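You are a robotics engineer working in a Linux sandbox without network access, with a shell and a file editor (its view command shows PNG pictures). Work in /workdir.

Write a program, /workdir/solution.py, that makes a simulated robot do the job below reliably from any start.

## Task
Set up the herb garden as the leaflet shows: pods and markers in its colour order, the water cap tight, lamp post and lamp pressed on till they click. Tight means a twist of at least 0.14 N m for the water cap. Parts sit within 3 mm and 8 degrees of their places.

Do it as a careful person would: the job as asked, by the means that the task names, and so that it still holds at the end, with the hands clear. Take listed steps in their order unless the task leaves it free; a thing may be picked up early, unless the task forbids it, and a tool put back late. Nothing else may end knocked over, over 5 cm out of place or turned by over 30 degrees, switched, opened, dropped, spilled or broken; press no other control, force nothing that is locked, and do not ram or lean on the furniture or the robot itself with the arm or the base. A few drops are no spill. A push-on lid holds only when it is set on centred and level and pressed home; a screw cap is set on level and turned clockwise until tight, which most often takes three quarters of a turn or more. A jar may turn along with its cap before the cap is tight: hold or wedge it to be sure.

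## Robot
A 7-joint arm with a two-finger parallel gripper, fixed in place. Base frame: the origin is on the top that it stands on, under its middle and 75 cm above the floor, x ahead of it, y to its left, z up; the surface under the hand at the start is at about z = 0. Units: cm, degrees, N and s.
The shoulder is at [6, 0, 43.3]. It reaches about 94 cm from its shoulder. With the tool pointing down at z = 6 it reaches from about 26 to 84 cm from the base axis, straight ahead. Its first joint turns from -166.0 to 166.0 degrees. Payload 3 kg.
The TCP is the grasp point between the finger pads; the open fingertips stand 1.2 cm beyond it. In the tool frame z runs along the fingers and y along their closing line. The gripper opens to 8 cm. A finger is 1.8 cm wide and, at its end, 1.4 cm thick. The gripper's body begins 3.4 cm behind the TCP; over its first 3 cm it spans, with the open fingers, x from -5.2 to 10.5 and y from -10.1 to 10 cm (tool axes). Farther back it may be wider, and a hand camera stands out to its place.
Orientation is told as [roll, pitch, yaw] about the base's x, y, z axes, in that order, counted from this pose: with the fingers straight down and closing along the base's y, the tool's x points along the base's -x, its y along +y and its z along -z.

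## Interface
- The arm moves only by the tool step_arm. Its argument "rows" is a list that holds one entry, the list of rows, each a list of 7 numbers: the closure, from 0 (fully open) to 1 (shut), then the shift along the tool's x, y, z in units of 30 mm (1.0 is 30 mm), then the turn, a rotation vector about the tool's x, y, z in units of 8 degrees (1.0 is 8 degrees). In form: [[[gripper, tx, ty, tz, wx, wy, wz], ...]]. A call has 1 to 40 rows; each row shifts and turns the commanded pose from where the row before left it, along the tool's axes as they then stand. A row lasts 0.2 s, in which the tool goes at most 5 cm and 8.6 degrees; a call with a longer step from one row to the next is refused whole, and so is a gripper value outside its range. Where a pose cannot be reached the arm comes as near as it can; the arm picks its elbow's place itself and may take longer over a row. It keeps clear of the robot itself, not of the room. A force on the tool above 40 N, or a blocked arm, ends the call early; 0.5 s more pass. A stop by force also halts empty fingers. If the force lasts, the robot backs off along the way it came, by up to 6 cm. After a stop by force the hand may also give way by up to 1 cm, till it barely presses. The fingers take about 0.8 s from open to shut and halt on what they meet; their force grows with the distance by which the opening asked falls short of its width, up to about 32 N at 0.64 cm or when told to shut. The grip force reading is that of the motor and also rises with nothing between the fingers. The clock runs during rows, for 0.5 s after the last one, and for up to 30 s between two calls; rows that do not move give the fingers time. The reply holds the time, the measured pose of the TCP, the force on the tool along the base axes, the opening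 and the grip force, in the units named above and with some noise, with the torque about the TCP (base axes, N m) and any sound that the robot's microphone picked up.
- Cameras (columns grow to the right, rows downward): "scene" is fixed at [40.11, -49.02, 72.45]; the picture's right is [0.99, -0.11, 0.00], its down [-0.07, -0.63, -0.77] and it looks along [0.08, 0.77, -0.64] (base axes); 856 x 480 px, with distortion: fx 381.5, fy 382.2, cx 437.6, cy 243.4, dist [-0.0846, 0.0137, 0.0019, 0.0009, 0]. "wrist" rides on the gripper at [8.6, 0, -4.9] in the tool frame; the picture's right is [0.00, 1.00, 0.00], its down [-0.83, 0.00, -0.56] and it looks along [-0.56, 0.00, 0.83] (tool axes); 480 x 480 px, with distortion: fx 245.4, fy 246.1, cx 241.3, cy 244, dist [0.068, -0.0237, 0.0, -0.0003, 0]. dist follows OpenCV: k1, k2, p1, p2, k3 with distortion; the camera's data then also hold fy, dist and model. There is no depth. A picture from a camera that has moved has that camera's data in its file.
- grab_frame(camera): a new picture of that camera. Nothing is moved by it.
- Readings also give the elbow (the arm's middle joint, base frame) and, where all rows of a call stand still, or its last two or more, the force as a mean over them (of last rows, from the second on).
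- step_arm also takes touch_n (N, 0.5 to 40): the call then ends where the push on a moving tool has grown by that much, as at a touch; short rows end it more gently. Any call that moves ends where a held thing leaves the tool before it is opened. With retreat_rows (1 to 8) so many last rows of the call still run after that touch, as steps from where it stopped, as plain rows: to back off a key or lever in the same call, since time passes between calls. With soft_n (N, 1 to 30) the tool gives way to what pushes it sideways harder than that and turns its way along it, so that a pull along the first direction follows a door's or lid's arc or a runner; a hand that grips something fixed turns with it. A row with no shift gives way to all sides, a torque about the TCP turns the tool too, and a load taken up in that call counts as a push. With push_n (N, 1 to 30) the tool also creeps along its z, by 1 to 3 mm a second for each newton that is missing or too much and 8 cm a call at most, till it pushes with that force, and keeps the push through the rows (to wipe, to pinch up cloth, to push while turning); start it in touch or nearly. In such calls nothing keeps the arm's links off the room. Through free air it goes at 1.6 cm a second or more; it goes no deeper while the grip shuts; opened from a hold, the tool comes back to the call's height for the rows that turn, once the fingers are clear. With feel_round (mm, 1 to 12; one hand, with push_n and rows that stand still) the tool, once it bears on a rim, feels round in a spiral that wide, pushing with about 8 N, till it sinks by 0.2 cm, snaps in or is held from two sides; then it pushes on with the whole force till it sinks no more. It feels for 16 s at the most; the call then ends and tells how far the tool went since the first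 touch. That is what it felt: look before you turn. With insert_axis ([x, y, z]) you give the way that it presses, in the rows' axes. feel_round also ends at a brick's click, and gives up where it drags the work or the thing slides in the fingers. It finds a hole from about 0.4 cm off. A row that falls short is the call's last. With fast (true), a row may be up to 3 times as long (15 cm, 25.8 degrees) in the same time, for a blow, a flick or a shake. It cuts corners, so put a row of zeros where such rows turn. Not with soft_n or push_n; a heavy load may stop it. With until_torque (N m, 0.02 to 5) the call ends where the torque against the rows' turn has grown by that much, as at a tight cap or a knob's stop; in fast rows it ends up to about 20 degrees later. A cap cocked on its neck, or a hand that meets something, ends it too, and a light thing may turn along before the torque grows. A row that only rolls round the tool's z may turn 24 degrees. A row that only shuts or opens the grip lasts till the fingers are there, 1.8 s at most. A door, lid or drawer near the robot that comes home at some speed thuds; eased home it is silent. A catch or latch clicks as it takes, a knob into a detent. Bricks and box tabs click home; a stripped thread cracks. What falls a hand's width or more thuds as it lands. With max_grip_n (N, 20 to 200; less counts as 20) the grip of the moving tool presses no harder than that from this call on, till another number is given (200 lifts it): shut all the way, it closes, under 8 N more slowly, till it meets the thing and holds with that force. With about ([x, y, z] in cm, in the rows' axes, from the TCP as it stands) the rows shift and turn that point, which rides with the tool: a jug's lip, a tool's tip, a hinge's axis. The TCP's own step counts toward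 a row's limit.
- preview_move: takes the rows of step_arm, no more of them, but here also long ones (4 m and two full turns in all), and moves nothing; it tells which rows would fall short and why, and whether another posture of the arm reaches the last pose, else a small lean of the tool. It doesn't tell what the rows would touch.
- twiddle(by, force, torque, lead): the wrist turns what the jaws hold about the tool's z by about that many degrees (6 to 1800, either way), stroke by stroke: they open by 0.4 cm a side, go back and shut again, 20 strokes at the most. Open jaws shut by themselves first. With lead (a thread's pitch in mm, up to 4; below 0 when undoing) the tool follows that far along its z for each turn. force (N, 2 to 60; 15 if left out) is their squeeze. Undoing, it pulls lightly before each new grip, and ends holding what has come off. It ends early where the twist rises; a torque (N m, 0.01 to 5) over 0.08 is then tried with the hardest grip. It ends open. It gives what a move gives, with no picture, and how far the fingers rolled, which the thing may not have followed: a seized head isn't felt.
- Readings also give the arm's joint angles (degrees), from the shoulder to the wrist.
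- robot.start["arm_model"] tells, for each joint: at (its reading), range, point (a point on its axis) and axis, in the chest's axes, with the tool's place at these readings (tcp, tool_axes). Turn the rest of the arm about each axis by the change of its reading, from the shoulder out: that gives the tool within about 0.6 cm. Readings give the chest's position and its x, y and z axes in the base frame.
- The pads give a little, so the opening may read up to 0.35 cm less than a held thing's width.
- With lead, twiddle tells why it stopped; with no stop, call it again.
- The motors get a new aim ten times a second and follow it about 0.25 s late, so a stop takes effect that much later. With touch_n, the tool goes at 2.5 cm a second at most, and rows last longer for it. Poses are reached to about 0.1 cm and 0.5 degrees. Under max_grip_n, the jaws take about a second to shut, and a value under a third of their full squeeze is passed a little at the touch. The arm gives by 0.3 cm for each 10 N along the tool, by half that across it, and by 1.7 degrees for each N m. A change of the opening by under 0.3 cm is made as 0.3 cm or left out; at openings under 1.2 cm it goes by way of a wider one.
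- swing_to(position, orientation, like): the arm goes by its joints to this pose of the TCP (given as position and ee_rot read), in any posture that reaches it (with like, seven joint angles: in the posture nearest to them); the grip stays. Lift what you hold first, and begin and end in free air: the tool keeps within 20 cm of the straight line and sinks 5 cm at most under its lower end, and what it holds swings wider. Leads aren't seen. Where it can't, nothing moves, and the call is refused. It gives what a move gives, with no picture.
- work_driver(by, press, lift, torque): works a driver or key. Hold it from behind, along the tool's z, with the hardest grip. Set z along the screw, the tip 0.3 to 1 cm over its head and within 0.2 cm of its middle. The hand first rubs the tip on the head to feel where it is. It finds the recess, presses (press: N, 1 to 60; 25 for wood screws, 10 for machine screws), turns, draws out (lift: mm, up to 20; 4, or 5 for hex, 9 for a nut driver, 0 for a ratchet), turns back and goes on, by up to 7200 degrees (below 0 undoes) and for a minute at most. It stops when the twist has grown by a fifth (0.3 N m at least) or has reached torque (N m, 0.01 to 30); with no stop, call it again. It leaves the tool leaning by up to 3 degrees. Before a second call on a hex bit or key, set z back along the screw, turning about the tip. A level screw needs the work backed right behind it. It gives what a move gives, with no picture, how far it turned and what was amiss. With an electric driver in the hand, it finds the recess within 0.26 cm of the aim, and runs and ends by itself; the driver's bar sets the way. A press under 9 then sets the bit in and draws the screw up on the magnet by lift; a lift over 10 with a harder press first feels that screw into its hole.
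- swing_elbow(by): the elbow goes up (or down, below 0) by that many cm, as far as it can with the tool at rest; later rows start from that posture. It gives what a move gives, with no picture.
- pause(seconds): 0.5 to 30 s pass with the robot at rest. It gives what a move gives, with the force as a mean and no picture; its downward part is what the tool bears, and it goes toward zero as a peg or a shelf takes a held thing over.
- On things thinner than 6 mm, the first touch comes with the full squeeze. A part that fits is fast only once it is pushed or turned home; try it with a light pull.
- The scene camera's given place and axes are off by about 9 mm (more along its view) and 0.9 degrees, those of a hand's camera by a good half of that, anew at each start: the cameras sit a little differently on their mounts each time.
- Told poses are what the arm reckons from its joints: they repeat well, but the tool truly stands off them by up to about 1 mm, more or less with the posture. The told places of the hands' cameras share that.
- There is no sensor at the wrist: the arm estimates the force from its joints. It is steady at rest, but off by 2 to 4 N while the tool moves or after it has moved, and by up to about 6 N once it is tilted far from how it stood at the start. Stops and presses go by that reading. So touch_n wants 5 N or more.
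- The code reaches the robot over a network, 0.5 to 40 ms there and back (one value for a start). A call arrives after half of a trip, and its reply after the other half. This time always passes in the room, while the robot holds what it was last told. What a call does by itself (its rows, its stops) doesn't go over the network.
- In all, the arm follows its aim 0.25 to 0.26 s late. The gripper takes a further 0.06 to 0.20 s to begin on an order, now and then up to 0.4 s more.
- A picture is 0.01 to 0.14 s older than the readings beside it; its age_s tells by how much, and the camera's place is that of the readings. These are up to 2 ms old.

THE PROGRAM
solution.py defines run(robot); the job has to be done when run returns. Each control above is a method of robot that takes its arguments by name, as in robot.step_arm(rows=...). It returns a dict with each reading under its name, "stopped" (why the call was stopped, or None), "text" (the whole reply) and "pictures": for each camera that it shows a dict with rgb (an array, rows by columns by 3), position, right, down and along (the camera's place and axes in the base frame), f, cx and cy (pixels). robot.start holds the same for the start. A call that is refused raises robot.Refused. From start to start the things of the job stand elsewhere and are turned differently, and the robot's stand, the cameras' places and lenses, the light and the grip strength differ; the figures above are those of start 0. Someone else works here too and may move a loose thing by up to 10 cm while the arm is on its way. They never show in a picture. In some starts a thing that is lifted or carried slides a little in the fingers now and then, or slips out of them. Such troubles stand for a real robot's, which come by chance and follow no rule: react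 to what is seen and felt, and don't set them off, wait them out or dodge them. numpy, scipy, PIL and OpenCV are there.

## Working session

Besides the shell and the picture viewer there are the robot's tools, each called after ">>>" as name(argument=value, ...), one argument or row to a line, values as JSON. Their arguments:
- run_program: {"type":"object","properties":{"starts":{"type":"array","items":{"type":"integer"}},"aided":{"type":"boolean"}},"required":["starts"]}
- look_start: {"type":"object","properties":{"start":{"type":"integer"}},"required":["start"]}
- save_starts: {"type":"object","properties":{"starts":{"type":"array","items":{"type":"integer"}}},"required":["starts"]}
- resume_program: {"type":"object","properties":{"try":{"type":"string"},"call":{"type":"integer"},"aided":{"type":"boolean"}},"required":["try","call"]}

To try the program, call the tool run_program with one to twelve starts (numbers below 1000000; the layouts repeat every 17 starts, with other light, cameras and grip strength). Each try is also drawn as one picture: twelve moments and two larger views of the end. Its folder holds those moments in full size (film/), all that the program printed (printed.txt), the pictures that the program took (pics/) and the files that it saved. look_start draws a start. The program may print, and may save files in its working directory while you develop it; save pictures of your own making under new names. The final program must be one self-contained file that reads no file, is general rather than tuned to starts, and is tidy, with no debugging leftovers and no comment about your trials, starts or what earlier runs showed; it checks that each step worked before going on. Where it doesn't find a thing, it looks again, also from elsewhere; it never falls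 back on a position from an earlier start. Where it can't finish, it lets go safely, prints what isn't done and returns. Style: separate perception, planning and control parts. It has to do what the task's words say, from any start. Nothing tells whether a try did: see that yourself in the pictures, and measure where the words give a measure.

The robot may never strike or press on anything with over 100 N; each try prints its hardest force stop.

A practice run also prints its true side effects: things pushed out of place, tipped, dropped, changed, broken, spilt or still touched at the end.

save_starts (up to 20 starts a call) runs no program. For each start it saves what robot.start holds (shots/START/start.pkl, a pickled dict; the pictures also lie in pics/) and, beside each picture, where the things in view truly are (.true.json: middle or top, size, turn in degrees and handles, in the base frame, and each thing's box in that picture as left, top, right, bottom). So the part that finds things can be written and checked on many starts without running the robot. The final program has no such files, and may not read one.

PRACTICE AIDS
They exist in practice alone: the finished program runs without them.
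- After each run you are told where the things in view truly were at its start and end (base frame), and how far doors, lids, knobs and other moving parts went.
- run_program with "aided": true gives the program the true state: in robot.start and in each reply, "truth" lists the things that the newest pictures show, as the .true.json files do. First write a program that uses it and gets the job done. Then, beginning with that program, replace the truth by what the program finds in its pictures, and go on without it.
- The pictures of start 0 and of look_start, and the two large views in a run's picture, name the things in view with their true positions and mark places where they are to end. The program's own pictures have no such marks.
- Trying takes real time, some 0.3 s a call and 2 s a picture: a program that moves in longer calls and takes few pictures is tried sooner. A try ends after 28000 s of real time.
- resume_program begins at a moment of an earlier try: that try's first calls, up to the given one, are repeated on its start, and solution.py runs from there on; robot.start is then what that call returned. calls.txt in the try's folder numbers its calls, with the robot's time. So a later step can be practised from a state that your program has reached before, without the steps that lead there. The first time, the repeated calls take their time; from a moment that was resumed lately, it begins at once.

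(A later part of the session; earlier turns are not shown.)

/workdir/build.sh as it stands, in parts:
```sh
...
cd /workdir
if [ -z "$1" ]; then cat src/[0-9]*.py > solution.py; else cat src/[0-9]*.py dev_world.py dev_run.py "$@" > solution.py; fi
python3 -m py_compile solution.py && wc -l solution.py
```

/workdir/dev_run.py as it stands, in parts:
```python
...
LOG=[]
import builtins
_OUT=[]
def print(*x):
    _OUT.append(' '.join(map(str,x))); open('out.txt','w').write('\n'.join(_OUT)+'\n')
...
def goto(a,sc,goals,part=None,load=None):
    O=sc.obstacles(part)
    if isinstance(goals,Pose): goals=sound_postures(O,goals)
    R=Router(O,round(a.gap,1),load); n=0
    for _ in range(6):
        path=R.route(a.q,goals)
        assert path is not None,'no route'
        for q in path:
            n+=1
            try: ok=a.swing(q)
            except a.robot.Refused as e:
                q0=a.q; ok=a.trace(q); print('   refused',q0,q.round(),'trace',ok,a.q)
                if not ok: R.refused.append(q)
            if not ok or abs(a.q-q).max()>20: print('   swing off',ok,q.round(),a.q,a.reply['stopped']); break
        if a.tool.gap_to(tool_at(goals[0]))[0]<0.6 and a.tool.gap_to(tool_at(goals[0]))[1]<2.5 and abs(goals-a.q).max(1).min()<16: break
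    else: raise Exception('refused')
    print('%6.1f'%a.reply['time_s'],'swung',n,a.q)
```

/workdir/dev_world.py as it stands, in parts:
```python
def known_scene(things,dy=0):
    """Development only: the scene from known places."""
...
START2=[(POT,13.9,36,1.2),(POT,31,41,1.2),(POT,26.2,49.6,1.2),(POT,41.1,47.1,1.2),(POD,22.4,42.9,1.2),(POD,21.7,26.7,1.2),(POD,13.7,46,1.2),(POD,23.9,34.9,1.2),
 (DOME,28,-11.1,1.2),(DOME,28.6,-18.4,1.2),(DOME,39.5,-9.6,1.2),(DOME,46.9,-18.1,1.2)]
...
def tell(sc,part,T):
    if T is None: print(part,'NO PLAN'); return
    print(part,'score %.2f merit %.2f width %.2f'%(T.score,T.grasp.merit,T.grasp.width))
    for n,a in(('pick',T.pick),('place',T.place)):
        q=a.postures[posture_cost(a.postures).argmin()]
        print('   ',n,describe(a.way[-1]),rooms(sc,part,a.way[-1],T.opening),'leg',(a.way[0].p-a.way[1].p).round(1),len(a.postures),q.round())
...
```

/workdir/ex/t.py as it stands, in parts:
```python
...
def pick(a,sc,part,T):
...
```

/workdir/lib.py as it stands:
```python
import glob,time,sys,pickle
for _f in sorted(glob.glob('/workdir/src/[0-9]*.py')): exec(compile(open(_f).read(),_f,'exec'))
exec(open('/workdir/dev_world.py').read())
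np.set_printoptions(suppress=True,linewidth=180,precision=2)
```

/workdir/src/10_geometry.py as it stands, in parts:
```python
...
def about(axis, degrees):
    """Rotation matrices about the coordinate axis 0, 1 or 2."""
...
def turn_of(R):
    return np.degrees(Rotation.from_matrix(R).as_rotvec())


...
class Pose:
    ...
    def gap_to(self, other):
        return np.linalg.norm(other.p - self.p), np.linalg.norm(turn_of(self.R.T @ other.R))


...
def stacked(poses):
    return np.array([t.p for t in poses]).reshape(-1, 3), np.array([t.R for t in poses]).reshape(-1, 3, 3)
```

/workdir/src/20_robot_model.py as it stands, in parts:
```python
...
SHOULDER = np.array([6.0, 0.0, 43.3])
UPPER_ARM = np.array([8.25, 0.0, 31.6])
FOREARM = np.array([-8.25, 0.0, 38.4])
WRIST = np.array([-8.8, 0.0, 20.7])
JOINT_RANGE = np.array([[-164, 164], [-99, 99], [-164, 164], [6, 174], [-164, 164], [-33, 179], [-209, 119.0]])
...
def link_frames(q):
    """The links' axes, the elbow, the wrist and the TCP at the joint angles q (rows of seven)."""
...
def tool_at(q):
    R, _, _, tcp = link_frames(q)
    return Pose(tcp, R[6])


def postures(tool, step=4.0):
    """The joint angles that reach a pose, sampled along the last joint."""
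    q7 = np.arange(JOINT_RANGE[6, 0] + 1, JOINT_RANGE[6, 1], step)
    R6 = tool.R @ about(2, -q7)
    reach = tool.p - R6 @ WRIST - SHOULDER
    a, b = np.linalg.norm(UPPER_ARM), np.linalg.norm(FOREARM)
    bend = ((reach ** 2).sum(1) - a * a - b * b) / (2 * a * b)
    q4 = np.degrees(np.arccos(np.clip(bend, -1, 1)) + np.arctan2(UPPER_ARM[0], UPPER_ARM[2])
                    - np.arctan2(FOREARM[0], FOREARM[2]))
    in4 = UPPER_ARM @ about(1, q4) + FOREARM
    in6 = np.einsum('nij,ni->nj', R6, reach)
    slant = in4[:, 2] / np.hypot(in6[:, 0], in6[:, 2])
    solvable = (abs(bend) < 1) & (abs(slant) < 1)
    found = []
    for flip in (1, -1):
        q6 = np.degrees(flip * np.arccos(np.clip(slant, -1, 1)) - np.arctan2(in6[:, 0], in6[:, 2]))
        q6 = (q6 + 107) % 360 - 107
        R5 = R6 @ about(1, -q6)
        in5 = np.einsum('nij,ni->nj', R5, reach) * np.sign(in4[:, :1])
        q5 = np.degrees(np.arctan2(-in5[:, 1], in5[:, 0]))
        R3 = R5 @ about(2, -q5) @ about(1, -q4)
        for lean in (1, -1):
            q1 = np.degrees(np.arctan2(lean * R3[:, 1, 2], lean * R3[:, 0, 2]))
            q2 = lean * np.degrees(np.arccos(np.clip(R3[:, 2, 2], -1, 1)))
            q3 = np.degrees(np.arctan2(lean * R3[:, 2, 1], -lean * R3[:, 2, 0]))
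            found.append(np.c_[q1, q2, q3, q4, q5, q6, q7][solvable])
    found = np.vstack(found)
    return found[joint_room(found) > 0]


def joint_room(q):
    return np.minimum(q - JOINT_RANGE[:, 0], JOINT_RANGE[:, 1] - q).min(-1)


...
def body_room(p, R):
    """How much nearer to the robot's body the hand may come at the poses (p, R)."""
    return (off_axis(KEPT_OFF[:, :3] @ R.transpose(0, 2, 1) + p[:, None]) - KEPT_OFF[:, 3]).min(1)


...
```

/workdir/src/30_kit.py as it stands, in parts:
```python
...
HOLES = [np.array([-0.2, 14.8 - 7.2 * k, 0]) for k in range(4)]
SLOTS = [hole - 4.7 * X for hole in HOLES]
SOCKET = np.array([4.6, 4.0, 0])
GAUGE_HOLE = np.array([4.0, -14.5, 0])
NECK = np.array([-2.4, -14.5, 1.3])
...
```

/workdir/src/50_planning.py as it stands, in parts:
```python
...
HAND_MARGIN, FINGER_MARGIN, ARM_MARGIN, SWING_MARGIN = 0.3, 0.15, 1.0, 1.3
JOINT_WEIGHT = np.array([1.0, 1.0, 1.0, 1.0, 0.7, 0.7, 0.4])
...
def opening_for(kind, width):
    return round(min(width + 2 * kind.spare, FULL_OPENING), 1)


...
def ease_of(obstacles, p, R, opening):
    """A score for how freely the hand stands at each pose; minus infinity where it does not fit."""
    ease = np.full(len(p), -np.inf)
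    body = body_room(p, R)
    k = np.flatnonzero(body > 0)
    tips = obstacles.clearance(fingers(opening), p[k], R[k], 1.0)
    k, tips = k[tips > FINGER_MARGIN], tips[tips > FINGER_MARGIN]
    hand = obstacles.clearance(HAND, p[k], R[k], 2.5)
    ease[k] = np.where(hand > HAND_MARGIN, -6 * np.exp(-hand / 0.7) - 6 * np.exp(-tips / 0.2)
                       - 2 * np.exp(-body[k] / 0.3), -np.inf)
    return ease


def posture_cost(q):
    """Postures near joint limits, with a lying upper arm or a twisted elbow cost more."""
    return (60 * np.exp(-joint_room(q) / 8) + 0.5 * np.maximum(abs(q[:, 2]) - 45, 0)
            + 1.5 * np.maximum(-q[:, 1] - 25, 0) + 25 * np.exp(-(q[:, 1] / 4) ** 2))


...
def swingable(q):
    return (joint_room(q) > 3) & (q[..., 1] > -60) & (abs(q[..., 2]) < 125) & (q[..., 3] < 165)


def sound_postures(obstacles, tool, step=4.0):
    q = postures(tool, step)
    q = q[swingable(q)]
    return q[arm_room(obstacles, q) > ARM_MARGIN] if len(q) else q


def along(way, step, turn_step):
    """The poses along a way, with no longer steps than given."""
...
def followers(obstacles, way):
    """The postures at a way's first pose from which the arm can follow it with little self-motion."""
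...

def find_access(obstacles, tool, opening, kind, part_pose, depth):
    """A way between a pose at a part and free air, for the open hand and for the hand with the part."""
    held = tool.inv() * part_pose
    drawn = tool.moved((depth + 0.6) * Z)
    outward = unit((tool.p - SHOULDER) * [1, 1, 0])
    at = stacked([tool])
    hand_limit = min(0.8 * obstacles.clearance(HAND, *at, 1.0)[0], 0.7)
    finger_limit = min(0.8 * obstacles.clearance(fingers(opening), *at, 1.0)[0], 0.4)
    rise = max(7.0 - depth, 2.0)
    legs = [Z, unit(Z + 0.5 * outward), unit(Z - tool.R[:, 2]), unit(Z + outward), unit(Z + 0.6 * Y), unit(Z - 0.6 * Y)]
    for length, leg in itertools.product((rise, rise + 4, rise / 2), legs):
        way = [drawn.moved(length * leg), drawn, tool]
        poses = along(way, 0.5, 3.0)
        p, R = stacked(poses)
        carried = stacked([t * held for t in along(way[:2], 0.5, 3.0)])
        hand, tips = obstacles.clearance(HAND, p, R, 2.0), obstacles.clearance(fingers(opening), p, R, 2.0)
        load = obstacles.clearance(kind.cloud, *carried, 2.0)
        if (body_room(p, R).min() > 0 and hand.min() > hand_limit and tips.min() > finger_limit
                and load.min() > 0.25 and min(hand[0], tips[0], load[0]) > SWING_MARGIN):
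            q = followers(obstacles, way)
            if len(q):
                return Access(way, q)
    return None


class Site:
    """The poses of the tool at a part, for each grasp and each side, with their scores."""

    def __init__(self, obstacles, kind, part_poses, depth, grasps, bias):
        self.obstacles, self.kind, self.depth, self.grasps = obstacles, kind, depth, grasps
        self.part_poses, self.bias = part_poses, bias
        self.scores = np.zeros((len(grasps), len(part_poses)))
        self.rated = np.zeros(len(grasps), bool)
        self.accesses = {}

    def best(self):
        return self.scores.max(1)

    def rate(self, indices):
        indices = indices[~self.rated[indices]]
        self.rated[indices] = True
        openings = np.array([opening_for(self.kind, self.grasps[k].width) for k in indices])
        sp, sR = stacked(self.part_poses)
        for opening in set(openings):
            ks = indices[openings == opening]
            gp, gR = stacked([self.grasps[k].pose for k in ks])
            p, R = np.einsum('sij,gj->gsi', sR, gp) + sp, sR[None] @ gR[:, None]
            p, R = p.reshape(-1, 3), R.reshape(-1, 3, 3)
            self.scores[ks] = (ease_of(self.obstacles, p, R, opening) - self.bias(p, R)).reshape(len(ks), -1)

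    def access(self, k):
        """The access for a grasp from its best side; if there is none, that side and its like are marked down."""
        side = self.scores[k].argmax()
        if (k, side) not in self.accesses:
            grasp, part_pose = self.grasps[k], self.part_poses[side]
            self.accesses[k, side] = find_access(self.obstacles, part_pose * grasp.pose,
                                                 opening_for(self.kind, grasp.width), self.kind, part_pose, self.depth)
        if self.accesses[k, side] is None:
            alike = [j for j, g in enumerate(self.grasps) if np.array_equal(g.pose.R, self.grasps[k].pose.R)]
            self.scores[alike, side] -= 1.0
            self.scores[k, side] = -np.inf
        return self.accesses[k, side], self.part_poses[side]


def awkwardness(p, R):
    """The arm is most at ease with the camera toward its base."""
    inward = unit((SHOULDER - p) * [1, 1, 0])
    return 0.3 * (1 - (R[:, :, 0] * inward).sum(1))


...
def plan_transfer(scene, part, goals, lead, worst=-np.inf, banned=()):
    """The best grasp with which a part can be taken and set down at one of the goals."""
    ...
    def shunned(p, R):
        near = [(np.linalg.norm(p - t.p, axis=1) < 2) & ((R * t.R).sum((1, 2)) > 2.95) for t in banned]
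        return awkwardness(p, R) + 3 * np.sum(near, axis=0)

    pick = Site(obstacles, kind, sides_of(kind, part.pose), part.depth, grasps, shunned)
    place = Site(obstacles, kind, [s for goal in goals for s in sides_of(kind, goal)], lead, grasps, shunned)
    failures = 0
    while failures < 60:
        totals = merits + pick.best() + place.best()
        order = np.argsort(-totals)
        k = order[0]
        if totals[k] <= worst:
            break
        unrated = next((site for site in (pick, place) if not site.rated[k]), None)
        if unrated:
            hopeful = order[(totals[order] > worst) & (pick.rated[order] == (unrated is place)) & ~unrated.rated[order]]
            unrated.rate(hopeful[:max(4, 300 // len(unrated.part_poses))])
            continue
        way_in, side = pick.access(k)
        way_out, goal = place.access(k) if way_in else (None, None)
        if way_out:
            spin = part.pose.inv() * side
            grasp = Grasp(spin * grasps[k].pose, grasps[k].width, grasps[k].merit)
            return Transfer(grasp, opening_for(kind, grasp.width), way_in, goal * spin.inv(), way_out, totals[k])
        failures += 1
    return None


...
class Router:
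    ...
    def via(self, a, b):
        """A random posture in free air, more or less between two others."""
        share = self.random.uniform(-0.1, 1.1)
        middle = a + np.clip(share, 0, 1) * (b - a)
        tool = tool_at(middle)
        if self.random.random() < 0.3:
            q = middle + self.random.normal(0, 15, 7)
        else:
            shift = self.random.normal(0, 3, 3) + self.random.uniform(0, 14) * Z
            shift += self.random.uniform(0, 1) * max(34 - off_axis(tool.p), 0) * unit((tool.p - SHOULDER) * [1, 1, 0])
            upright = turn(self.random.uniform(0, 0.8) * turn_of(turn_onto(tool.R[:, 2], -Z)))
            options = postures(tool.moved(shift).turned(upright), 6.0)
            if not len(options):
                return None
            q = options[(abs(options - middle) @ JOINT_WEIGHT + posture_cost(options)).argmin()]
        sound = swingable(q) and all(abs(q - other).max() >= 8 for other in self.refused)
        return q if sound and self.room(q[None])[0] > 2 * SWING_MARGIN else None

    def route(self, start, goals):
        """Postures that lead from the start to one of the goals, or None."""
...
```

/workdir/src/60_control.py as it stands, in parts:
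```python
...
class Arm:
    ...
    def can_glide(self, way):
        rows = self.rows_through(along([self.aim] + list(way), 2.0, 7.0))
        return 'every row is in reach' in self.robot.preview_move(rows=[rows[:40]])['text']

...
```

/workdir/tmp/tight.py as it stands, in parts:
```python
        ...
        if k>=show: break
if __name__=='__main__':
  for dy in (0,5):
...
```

```bash
cd /workdir; grep -v swung runs/017*/out.txt | cut -c1-200| head -60; cat > tmp/t4.py <<'E'
exec(open('lib.py').read())
np.set_printoptions(precision=1,linewidth=220)
def jac(q):
    R,el,wr,tcp=link_frames(q)
    ax=[Z,R[0][:,1],R[1][:,2],R[2][:,1],R[3][:,2],R[4][:,1],R[5][:,2]]
    pt=[SHOULDER]*3+[el,wr,wr,tcp]
    return np.array([np.r_[np.cross(a,tcp-p)/100,a] for a,p in zip(ax,pt)]).T,Pose(tcp,R[6])
def ik(q,T,n=25):
    for _ in range(n):
        J,t=jac(q); e=np.r_[(T.p-t.p)/100,np.radians(turn_of(T.R@t.R.T))]
        if abs(e).max()<2e-4: break
        q=q+np.clip(np.degrees(J.T@np.linalg.solve(J@J.T+1e-5*np.eye(6),e)),-10,10)
    return q
D=pickle.load(open(glob.glob('runs/017*/tr.pkl')[0],'rb'))
if __name__=='__main__':
  for kind,q0,poses,q1,t,ok,txt,pv in D:
    q=q0
    for T in along([Pose(*p) for p in poses],0.5,2)[1:]: q=ik(q,T)
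    print(kind[0],len(poses)-1,'%.1f'%t,int(ok),q0.round().astype(int),(q1-q0).round().astype(int),'dev',(q1-q).round().astype(int),'' if 'every row' in pv or not pv else pv[:150].replace('\n',' '))
E
python3 tmp/t4.py
```

```text
elbow -3 [ 164.8    5.5 -137.3  155.5 -156.9  -12.3 -209.9] [ 164.8    5.5 -137.3  155.5 -156.9  -12.3 -209.9] .18, -0.18, 0.09]
finger_gap: 7.99
gripper_force: 0.1
joint angles: [164.8, 5.5, -137.3, 155.5, -156.9, -12.3, -209.9]
elbow: [10.4, 4.61, 75.31]
out of reach, approached as far as the arm can: row 1
chest position: [-0.0, -0.01, 43.31]
chest axes: [[1.0, 0.0, 0.0], [0.0, 1.0, 0.0], [0.0, 0.0, 1.0]]
elbow 6 [ 164.8    5.5 -137.3  155.5 -156.9  -12.3 -209.9] [ 164.8    5.5 -137.3  155.5 -156.9  -12.3 -209.9] .17, -0.18, 0.09]
finger_gap: 7.99
gripper_force: 0.1
joint angles: [164.8, 5.5, -137.3, 155.5, -156.9, -12.3, -209.9]
elbow: [10.3, 4.61, 75.28]
out of reach, approached as far as the arm can: row 1
chest position: [-0.0, -0.01, 43.31]
chest axes: [[1.0, 0.0, 0.0], [0.0, 1.0, 0.0], [0.0, 0.0, 1.0]]
no route
no route
no route
no route
no route
no route
no route
no route
no route
no route
no route
no route
no route
no route
no route
no route
no route
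no route
no route
no route
no route
no route
no route
no route
no route
no route
no route
no route
no route
no route
no route
no route
no route
no route
no route
no route
no route
no route
no route
no route
no route
no route
no route
no route
s 5 1.6 1 [ 101   35  -49  115 -157  -28 -148] [0 0 0 0 0 0 0] dev [0 0 0 0 0 0 0] 
m 4 1.4 1 [ 101   35  -49  115 -157  -28 -148] [  5 -15 -12  21   4  10 -27] dev [  6   2  -9   2  14   0 -16] 
m 4 1.6 1 [ 107   20  -61  137 -154  -18 -176] [ 30 -14 -40  15 -11   5 -15] dev [ -1   2  -3   1  14   0 -17] 
m 4 1.2 0 [ 137    6 -101  151 -165  -12 -190] [ 27   0 -35   4   7   0 -18] dev [-35  -4  57  -8  -8   2  39] would fall short: row 2, 3, 4 (row 2: joint 1, 7 at its end (1 is at the shoulder); short by 2.3 cm and 3.0 degrees; another posture of the arm reache
m 4 0.8 0 [ 164    6 -136  155 -158  -12 -208] [ 1  0 -1  0  1  0 -2] dev [-41  -4  72  -9 -16   5  68] would fall short: row 1, 2, 3, 4 (row 1: joint 1, 7 at its end (1 is at the shoulder); short by 1.8 cm and 5.0 degrees; another posture of the arm rea
s 5 1.6 1 [  -2  -11  -39  161  152   -2 -166] [0 0 0 0 0 0 0] dev [-1  0  1  0  0  0  0] 
m 4 1.3 1 [  -2  -11  -39  161  152   -2 -166] [ 16  -5   0   3 -10  -8   2] dev [ 0  0  1  0 -3  0  4] 
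m 4 1.5 1 [  14  -17  -38  164  143  -10 -165] [ 25  -3 -11  -2   0  -8 -10] dev [-1  1  0  0  2  0 -2] 
m 4 1.3 1 [  39  -20  -49  162  143  -18 -174] [ 31  -3 -15  -4  -3  -9  -5] dev [ 2 -2  0  1 -6 -1  7] 
m 3 1.2 1 [  70  -23  -64  158  140  -27 -179] [ 23   0 -14  -7   6  -6 -15] dev [-1  3 -1 -1  5  1 -6] 
m 4 1.4 1 [  93  -23  -79  150  146  -33 -193] [22  7 -9 -4  8  0 29] dev [ 0 -4  3  1 -8 -1  9] 
m 4 1.4 0 [ 114  -16  -88  146  154  -33 -164] [ 29   5 -22  -6   9   0  19] dev [-2  4 -1  1  5  2 -9] would fall short: row 4 (row 4: joint 5, 6 at its end (1 is at the shoulder); short by 0.8 cm and 3.0 degrees; another posture of the arm reaches the 
s 5 1.5 1 [116  -5 -74 150 -11  28  17] [0 0 0 0 0 0 0] dev [0 0 0 0 0 0 0] 
m 4 1.4 1 [116  -5 -74 150 -11  28  17] [-4  2 10  1 -5  0 34] dev [-1  0  2  0  0  0  1] 
m 4 1.5 1 [113  -3 -64 151 -16  28  51] [ 1  3  6 -2  0  3 29] dev [-1  0  2  0  0  0  0] 
m 4 1.5 1 [113   0 -57 149 -16  31  80] [ 2  4  4 -3  4  4 26] dev [-1  0  1  0  0  0  0] 
m 4 1.4 1 [116   3 -53 146 -12  36 106] [ 25  12 -18  -4  20   5  13] dev [ 21   7 -20   0  13   0 -10] 
m 3 1.0 0 [140  15 -71 142   9  40 119] [ 6 11 -4 -3 16  6  0] dev [  6   6  -7   1   8   0 -15] would fall short: row 2, 3 (row 2: the arm would meet the robot's body; short by 0.3 cm and 2.0 degrees; another posture of the arm reaches the last p
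m 4 1.4 1 [147  26 -74 139  25  46 119] [  9   0 -17  12  12  -6 -19] dev [-2  8  3 -1 13  4 -9] 
m 4 1.4 1 [156  27 -91 151  37  40 100] [  0   0 -12   7  10  -2 -20] dev [-3  4  4  0  6  3 -4] 
m 1 0.8 1 [ 155   26 -103  158   47   38   80] [-2  0 -2  1  2  0 -5] dev [-1  1  1  0  2  1 -1] 
```

```bash
cd /workdir
rm -rf runs/017*/out.txt runs/017*/printed.txt; du -sh runs; python3 - <<'E'
s=open('src/20_robot_model.py').read()
a=s.index('def postures'); b=s.index('def joint_room')
s=s[:a]+'''def solve_postures(p, R, step):
    """The joint angles that reach the poses (p, R), sampled along the last joint; and the pose of each."""
    samples = np.arange(JOINT_RANGE[6, 0] + 1, JOINT_RANGE[6, 1], step)
    index, q7 = np.repeat(np.arange(len(p)), len(samples)), np.tile(samples, len(p))
    R6 = R[index] @ about(2, -q7)
    reach = p[index] - R6 @ WRIST - SHOULDER
    a, b = np.linalg.norm(UPPER_ARM), np.linalg.norm(FOREARM)
    bend = ((reach ** 2).sum(1) - a * a - b * b) / (2 * a * b)
    q4 = np.degrees(np.arccos(np.clip(bend, -1, 1)) + np.arctan2(UPPER_ARM[0], UPPER_ARM[2])
                    - np.arctan2(FOREARM[0], FOREARM[2]))
    in4 = UPPER_ARM @ about(1, q4) + FOREARM
    in6 = np.einsum('nij,ni->nj', R6, reach)
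    slant = in4[:, 2] / np.hypot(in6[:, 0], in6[:, 2])
    solvable = (abs(bend) < 1) & (abs(slant) < 1)
    index, q4, q7, R6, reach, in4, in6, slant = (v[solvable] for v in (index, q4, q7, R6, reach, in4, in6, slant))
    found = []
    for flip in (1, -1):
        q6 = np.degrees(flip * np.arccos(slant) - np.arctan2(in6[:, 0], in6[:, 2]))
        q6 = (q6 + 107) % 360 - 107
        R5 = R6 @ about(1, -q6)
        in5 = np.einsum('nij,ni->nj', R5, reach) * np.sign(in4[:, :1])
        q5 = np.degrees(np.arctan2(-in5[:, 1], in5[:, 0]))
        R3 = R5 @ about(2, -q5) @ about(1, -q4)
        for lean in (1, -1):
            q1 = np.degrees(np.arctan2(lean * R3[:, 1, 2], lean * R3[:, 0, 2]))
            q2 = lean * np.degrees(np.arccos(np.clip(R3[:, 2, 2], -1, 1)))
            q3 = np.degrees(np.arctan2(lean * R3[:, 2, 1], -lean * R3[:, 2, 0]))
            found.append(np.c_[q1, q2, q3, q4, q5, q6, q7])
    found = np.vstack(found)
    inside = joint_room(found) > 0
    return found[inside], np.tile(index, 4)[inside]


def postures(tool, step=4.0):
    return solve_postures(tool.p[None], tool.R[None], step)[0]


def family_of(q):
    """0 for the usual wrist, 1 or 2 for one that is turned over either way, -1 for one near the singularity between."""
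    roll, bend = q[..., 4], q[..., 5]
    usual = abs(roll) < 62 + 1.3 * np.clip(bend, 0, 45)
    return np.where(usual, 0, np.where(roll > 122, 1, np.where(roll < -122, 2, -1)))


'''+s[b:]
open('src/20_robot_model.py','w').write(s)

s=open('src/50_planning.py').read()
s=s.replace("return (joint_room(q) > 3) & (q[..., 1] > -60) & (abs(q[..., 2]) < 125) & (q[..., 3] < 165)","return (joint_room(q) > 3) & (q[..., 1] > -60) & (abs(q[..., 2]) < 125) & (q[..., 3] < 164.5)")
s=s.replace('''def sound_postures(''','''def strain_of(p, R):
    """For each pose and each family of postures, the cost of the easiest one; infinite if there is none."""
    q, index = solve_postures(p, R, 6.0)
    keep = swingable(q) & (family_of(q) >= 0)
    q, index = q[keep], index[keep]
    strain = np.full((len(p), 3), np.inf)
    np.minimum.at(strain, (index, family_of(q)), posture_cost(q))
    return strain / 50


def sound_postures(''')
s=s.replace('''    return (60 * np.exp(-joint_room(q) / 8) + 0.5 * np.maximum(abs(q[:, 2]) - 45, 0)
''','''    return (60 * np.exp(-joint_room(q) / 8) + 0.5 * np.maximum(abs(q[:, 2]) - 45, 0) + 3 * np.maximum(q[:, 3] - 158, 0)
''')
s=s.replace('''def find_access(obstacles, tool, opening, kind, part_pose, depth):''','''def find_access(obstacles, tool, opening, kind, part_pose, depth, family):''')
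s=s.replace('''        if (body_room(p, R).min() > 0 and hand.min() > hand_limit and tips.min() > finger_limit
                and load.min() > 0.25 and min(hand[0], tips[0], load[0]) > SWING_MARGIN):
            q = followers(obstacles, way)
''','''        body = body_room(p, R)
        if (body.min() > 0 and hand.min() > hand_limit and tips.min() > finger_limit
                and load.min() > 0.25 and min(hand[0], tips[0], load[0], body[0]) > SWING_MARGIN):
            q = followers(obstacles, way)
            q = q[family_of(q) == family]
''')
a=s.index('class Site'); b=s.index('def awkwardness')
s=s[:a]+'''class Site:
    """The poses of the tool at a part, with a score for each grasp, each family of postures and each side."""

    def __init__(self, obstacles, kind, part_poses, depth, grasps, bias):
        self.obstacles, self.kind, self.depth, self.grasps = obstacles, kind, depth, grasps
        self.part_poses, self.bias = part_poses, bias
        self.scores = np.zeros((len(grasps), 3, len(part_poses)))
        self.rated = np.zeros(len(grasps), bool)
        self.accesses = {}

    def best(self):
        return self.scores.max(2)

    def rate(self, indices):
        indices = indices[~self.rated[indices]]
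        self.rated[indices] = True
        openings = np.array([opening_for(self.kind, self.grasps[k].width) for k in indices])
        sp, sR = stacked(self.part_poses)
        for opening in set(openings):
            ks = indices[openings == opening]
            gp, gR = stacked([self.grasps[k].pose for k in ks])
            p, R = np.einsum('sij,gj->gsi', sR, gp) + sp, sR[None] @ gR[:, None]
            p, R = p.reshape(-1, 3), R.reshape(-1, 3, 3)
            scores = np.repeat((ease_of(self.obstacles, p, R, opening) - self.bias(p, R))[:, None], 3, 1)
            fit = np.isfinite(scores[:, 0])
            scores[fit] -= strain_of(p[fit] + max(self.depth + 2.0, 5.0) * Z, R[fit])
            self.scores[ks] = scores.reshape(len(ks), -1, 3).transpose(0, 2, 1)

    def access(self, k, family):
        """The access for a grasp from its best side; if there is none, that side and its like are marked down."""
        side = self.scores[k, family].argmax()
        if (k, family, side) not in self.accesses:
            grasp, pose = self.grasps[k], self.part_poses[side]
            self.accesses[k, family, side] = find_access(self.obstacles, pose * grasp.pose, opening_for(self.kind, grasp.width),
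                                                         self.kind, pose, self.depth, family)
        if self.accesses[k, family, side] is None:
            alike = [j for j, g in enumerate(self.grasps) if np.array_equal(g.pose.R, self.grasps[k].pose.R)]
            self.scores[alike, family, side] -= 1.0
            self.scores[k, family, side] = -np.inf
        return self.accesses[k, family, side], self.part_poses[side]


'''+s[b:]
s=s.replace('''        totals = merits + pick.best() + place.best()
''','''        by_family = merits[:, None] + pick.best() + place.best()
        totals = by_family.max(1)
''')
s=s.replace('''        way_in, side = pick.access(k)
        way_out, goal = place.access(k) if way_in else (None, None)''','''        family = by_family[k].argmax()
        way_in, side = pick.access(k, family)
        way_out, goal = place.access(k, family) if way_in else (None, None)''')
s=s.replace('''        sound = swingable(q) and all(abs(q - other).max() >= 8 for other in self.refused)
''','''        sound = swingable(q) and all(abs(q - other).max() >= 8 for other in self.refused)
        if self.loaded and family_of(a) == family_of(b) != family_of(q):
            return None
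''')
s=s.replace('''            if not len(options):
                return None
            q = options[(abs(options - middle) @ JOINT_WEIGHT + posture_cost(options)).argmin()]''','''            options = options[swingable(options)]
            if not len(options):
                return None
            q = options[(abs(options - middle) @ JOINT_WEIGHT + posture_cost(options)).argmin()]''')
open('src/50_planning.py','w').write(s)
s=open('dev_run.py').read()
s=s.replace("import builtins\n","import builtins,signal,os\nLIMIT=2400\ndef _late(*a): builtins.print('WATCHDOG',flush=True); os._exit(3)\nsignal.signal(signal.SIGALRM,_late); signal.alarm(LIMIT)\n")
s=s.replace("if a.tool.gap_to(tool_at(goals[0]))[0]<0.6 and a.tool.gap_to(tool_at(goals[0]))[1]<2.5 and abs(goals-a.q).max(1).min()<16: break","if a.tool.gap_to(tool_at(goals[0]))[0]<0.6 and a.tool.gap_to(tool_at(goals[0]))[1]<2.5 and abs(goals-a.q).max(1).min()<20: break")
open('dev_run.py','w').write(s)
E
cat > tmp/t1.py <<'E'
exec(open('lib.py').read()); exec(open('ex/t.py').read())
sc=known_scene(START2,-0.05); P=sc.parts
def go(part,goals,lead):
    t=time.time(); T=plan_transfer(sc,part,goals,lead); tell(sc,part,T); print('    t %.1f'%(time.time()-t)); return T
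for i in range(4): P[8+i].pose=go(P[8+i],[sc.trough*Pose(HOLES[i]-4.4*Z)],4.4).goal
for i in range(4): P[12+i].pose=go(P[12+i],[sc.trough*Pose(HOLES[i]-4.0*Z)],5.5).goal
for i in range(4): P[16+i].pose=go(P[16+i],[sc.trough*Pose(HOLES[i]+0.4*Z)],2.6).goal
for i in range(4):
    m=P[i]; slot=[sc.trough*Pose(SLOTS[[2,0,3,1][i]]-1.6*Z)]
    m.pose=go(m,[sc.trough*Pose(NECK-1.6*Z,about(2,y)) for y in range(0,360,30)],1.6).goal
    m.pose=go(m,slot,1.6).goal
for part,goal,lead in ((P[4],GAUGE_HOLE-7*Z,7),(P[5],NECK-.3*Z,.3),(P[6],SOCKET-1.9*Z,1.9),(P[7],SOCKET+13*Z,1.9)):
    part.pose=go(part,[sc.trough*Pose(goal)],lead).goal
E
timeout 300 python3 tmp/t1.py | sed -e 's/ roll [-0-9]*//' -e 's/leg \[[^]]*\]//' | paste - - - - | sed -e 's/  */ /g' -e 's/\t/|/g' | cut -c1-330
```

```text
243M	runs
net pot score -0.64 merit 0.16 width 5.20| pick p=[13.9 36. 7.4] yaw 80 pitch -0 hand 2.80 tips 3.00 body 16.27 31 [ 19. 20. 46. 156. -56. 17. 38.]| place p=[36. 30.45 10.6 ] yaw 40 pitch -0 hand 3.00 tips 0.60 body 22.19 41 [ -6. 17. 45. 149. -33. 22. 29.]| t 4.7
net pot score -0.68 merit 0.16 width 5.20| pick p=[31. 41. 7.4] yaw 70 pitch -0 hand 2.55 tips 1.95 body 27.63 34 [108. 32. -43. 136. 49. 28. -46.]| place p=[36. 23.25 10.6 ] yaw 40 pitch -0 hand 3.00 tips 0.60 body 17.36 50 [-12. 9. 45. 159. -23. 16. 14.]| t 3.9
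net pot score -1.04 merit 0.16 width 5.20| pick p=[26.2 49.6 7.4] yaw 70 pitch -0 hand 3.00 tips 3.00 body 32.96 29 [ 19. 40. 45. 125. -51. 36. 32.]| place p=[36. 16.05 10.6 ] yaw 50 pitch -0 hand 3.00 tips 0.60 body 14.25 29 [-76. 77. 82. 159. -93. 75. 32.]| t 3.0
net pot score -1.48 merit 0.16 width 5.20| pick p=[41.1 47.1 7.4] yaw 50 pitch -0 hand 3.00 tips 3.00 body 38.16 32 [ 17. 40. 35. 116. -39. 36. 29.]| place p=[36. 8.85 10.6 ] yaw 50 pitch -0 hand 3.00 tips 0.60 body 12.61 7 [-93. 79. 82. 163. -95. 77. 20.]| t 3.3
pod score -0.59 merit 0.16 width 3.30| pick p=[22.4 42.9 8.4] yaw 70 pitch -0 hand 3.00 tips 3.00 body 25.33 30 [120. 27. -44. 141. 47. 26. -34.]| place p=[36. 30.45 12. ] yaw 50 pitch -0 hand 3.00 tips 0.60 body 22.18 44 [ 93. 11. -44. 151. 20. 23. -19.]| t 4.1
pod score -1.46 merit 0.16 width 3.30| pick p=[21.7 26.7 8.4] yaw 20 pitch -0 hand 2.41 tips 3.00 body 12.99 3 [-46. 68. 77. 163. -95. 65. 95.]| place p=[36. 23.25 12. ] yaw 30 pitch -0 hand 3.00 tips 0.60 body 17.46 33 [-56. 37. 81. 154. -66. 41. 53.]| t 7.9
pod score -1.20 merit 0.16 width 3.30| pick p=[13.7 46. 8.4] yaw 80 pitch -0 hand 3.00 tips 3.00 body 26.04 26 [ 32. 27. 42. 140. -44. 26. 32.]| place p=[36. 16.05 12. ] yaw 30 pitch -0 hand 3.00 tips 0.60 body 13.43 20 [-76. 58. 86. 159. -81. 59. 50.]| t 5.9
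pod score -1.30 merit -0.04 width 3.30| pick p=[24.21 35.16 8.4 ] yaw 40 pitch -10 hand 2.92 tips 2.24 body 19.06 14 [ 61. 24. 12. 132. 147. -18. -118.]| place p=[36.38 8.99 12. ] yaw 20 pitch -10 hand 3.00 tips 0.46 body 10.21 5 [ -20. 11. 44. 148. 150. -16. -148.]| t 6.6
dome score -0.23 merit 0.97 width 4.40| pick p=[ 28. -11.1 5.4] yaw -70 pitch -10 hand 1.96 tips 2.67 body 6.94 17 [ 23. 20. -28. 158. 146. 0. -79.]| place p=[36. 30.45 13.4 ] yaw 50 pitch -10 hand 3.00 tips 1.37 body 21.29 9 [ 23. 23. 29. 125. 155. -26. -160.]| t 4.9
dome score 0.29 merit 0.99 width 4.40| pick p=[ 28.6 -18.4 5.2] yaw -50 pitch 10 hand 2.47 tips 1.03 body 9.88 23 [-133. 51. 68. 159. -81. 51. 62.]| place p=[36. 23.25 13.2 ] yaw 40 pitch 10 hand 2.62 tips 1.30 body 18.52 51 [ -6. 4. 43. 153. -6. 34. 2.]| t 2.0
dome score -0.09 merit 0.87 width 4.40| pick p=[39.5 -9.6 5.2] yaw -90 pitch 15 hand 2.67 tips 2.61 body 16.84 34 [ 35. 24. -45. 153. 71. 34. 14.]| place p=[36. 16.05 13.2 ] yaw 50 pitch 15 hand 2.47 tips 1.29 body 15.86 57 [128. 69. -86. 151. 68. 75. -67.]| t 3.4
dome score 0.32 merit 0.99 width 4.40| pick p=[ 46.9 -18.1 4.8] yaw -20 pitch -10 hand 2.75 tips 2.26 body 23.26 13 [ -35. 35. 18. 120. 147. -18. -151.]| place p=[36. 8.85 12.8 ] yaw 30 pitch -10 hand 2.86 tips 0.97 body 10.17 8 [ -35. 12. 58. 149. 147. -17. -157.]| t 3.0
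yellow marker score -4.94 merit -1.51 width 3.46| pick p=[ 18.26 -10.99 5.6 ] yaw 152 pitch -16 hand 1.16 tips 0.34 body 3.36 15 [ -13. 27. -33. 155. -150. -20. -46.]| place p=[33.66 0.89 12.7 ] yaw 62 pitch -16 hand 3.00 tips 1.50 body 8.89 10 [ -57. 11. 37. 153. -149. -18. 68.]| t 5.0
yellow marker score -0.71 merit 0.99 width 3.60| pick p=[33.8 1.45 12.5 ] yaw -90 pitch -4 hand 2.34 tips 1.45 body 8.89 11 [-18. 12. 31. 148. 155. -25. -55.]| place p=[31. 16.05 11.2 ] yaw -0 pitch -4 hand 1.60 tips 1.14 body 10.70 10 [ 12. 14. 31. 147. 151. -20. -112.]| t 2.8
green marker score -7.68 merit -2.96 width 3.59| pick p=[18.68 -6.1 4.6 ] yaw 160 pitch -24 hand 0.99 tips 0.23 body 1.90 12 [ -4. 33. -25. 152. -154. -24. -34.]| place p=[33.55 0.47 11.7 ] yaw 70 pitch -24 hand 3.00 tips 0.94 body 8.11 12 [ -70. 21. 42. 152. -148. -19. 50.]| t 2.3
green marker score -1.18 merit 0.99 width 3.60| pick p=[33.8 1.45 12.5 ] yaw -90 pitch -4 hand 2.34 tips 1.45 body 8.89 11 [-18. 12. 31. 148. 155. -25. -55.]| place p=[31. 30.45 11.2 ] yaw -0 pitch -4 hand 1.60 tips 1.14 body 22.10 2 [ 41. 25. 16. 126. 159. -29. -106.]| t 4.2
purple marker score -9.83 merit -2.96 width 3.59| pick p=[18.68 -1.1 4.6 ] yaw 160 pitch -24 hand 0.40 tips 0.23 body 0.60 14 [ -0. 32. -18. 153. -153. -23. -25.]| place p=[33.55 0.47 11.7 ] yaw 70 pitch -24 hand 3.00 tips 0.94 body 8.11 12 [ -70. 21. 42. 152. -148. -19. 50.]| t 2.1
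purple marker score -0.63 merit 0.99 width 3.60| pick p=[33.8 1.45 12.5 ] yaw -90 pitch -4 hand 2.34 tips 1.45 body 8.89 11 [-18. 12. 31. 148. 155. -25. -55.]| place p=[31. 8.85 11.2 ] yaw -0 pitch -4 hand 1.60 tips 1.14 body 6.31 5 [ -12. 10. 42. 154. 149. -17. -121.]| t 2.6
red marker score -4.67 merit -0.19 width 3.60| pick p=[18.7 4.15 5.8 ] yaw -0 pitch 48 hand 0.72 tips 1.43 body 0.10 48 [-90. 77. 64. 158. -66. 90. 59.]| place p=[34.41 0.8 12.9 ] yaw -30 pitch 48 hand 3.00 tips 1.57 body 15.30 59 [ 33. 14. -40. 146. 25. 73. 2.]| t 4.0
red marker score -0.33 merit 1.03 width 3.60| pick p=[33.71 1.2 12.5 ] yaw -30 pitch -8 hand 2.00 tips 1.28 body 8.52 4 [ -7. 6. 22. 153. 152. -17. -109.]| place p=[31.2 23.25 11.2 ] yaw -0 pitch -8 hand 1.72 tips 1.09 body 16.19 13 [ 39. 17. 14. 140. 151. -21. -100.]| t 2.3
float gauge score 0.04 merit 1.11 width 1.20| pick p=[ 22.5 -17.85 10.8 ] yaw -60 pitch -5 hand 3.00 tips 3.00 body 3.59 3 [ -71. 7. 34. 158. 154. -13. -133.]| place p=[40.2 1.15 11.4 ] yaw -20 pitch -5 hand 2.42 tips 1.33 body 14.03 9 [ -21. 15. 31. 139. 156. -25. -130.]| t 2.3
water cap score -4.37 merit 0.15 width 3.60| pick p=[17.89 11.08 3.1 ] yaw -10 pitch 25 hand 0.60 tips 0.43 body 1.80 1 [-22. 51. 54. 151. 123. -30. -85.]| place p=[33.66 0.77 11.7 ] yaw -110 pitch 25 hand 3.00 tips 1.17 body 8.19 30 [-87. 35. 77. 152. 149. -18. -55.]| t 2.5
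lamp post score -0.62 merit 0.23 width 1.50| pick p=[17.5 20.08 13.5 ] yaw 90 pitch 50 hand 3.00 tips 2.04 body 10.31 21 [ 33. 6. 37. 154. -19. 71. -4.]| place p=[40.8 20.08 19.2 ] yaw 90 pitch 50 hand 3.00 tips 3.00 body 25.56 48 [ 5. 16. 41. 131. -41. 84. -19.]| t 1.7
lamp NO PLAN| t 2.8||Traceback (most recent call last):
  File "/workdir/tmp/t1.py", line 13, in <module>
    part.pose=go(part,[sc.trough*Pose(goal)],lead).goal
              ^^^^^^^^^^^^^^^^^^^^^^^^^^^^^^^^^^^^^^^^^
AttributeError: 'NoneType' object has no attribute 'goal'
```

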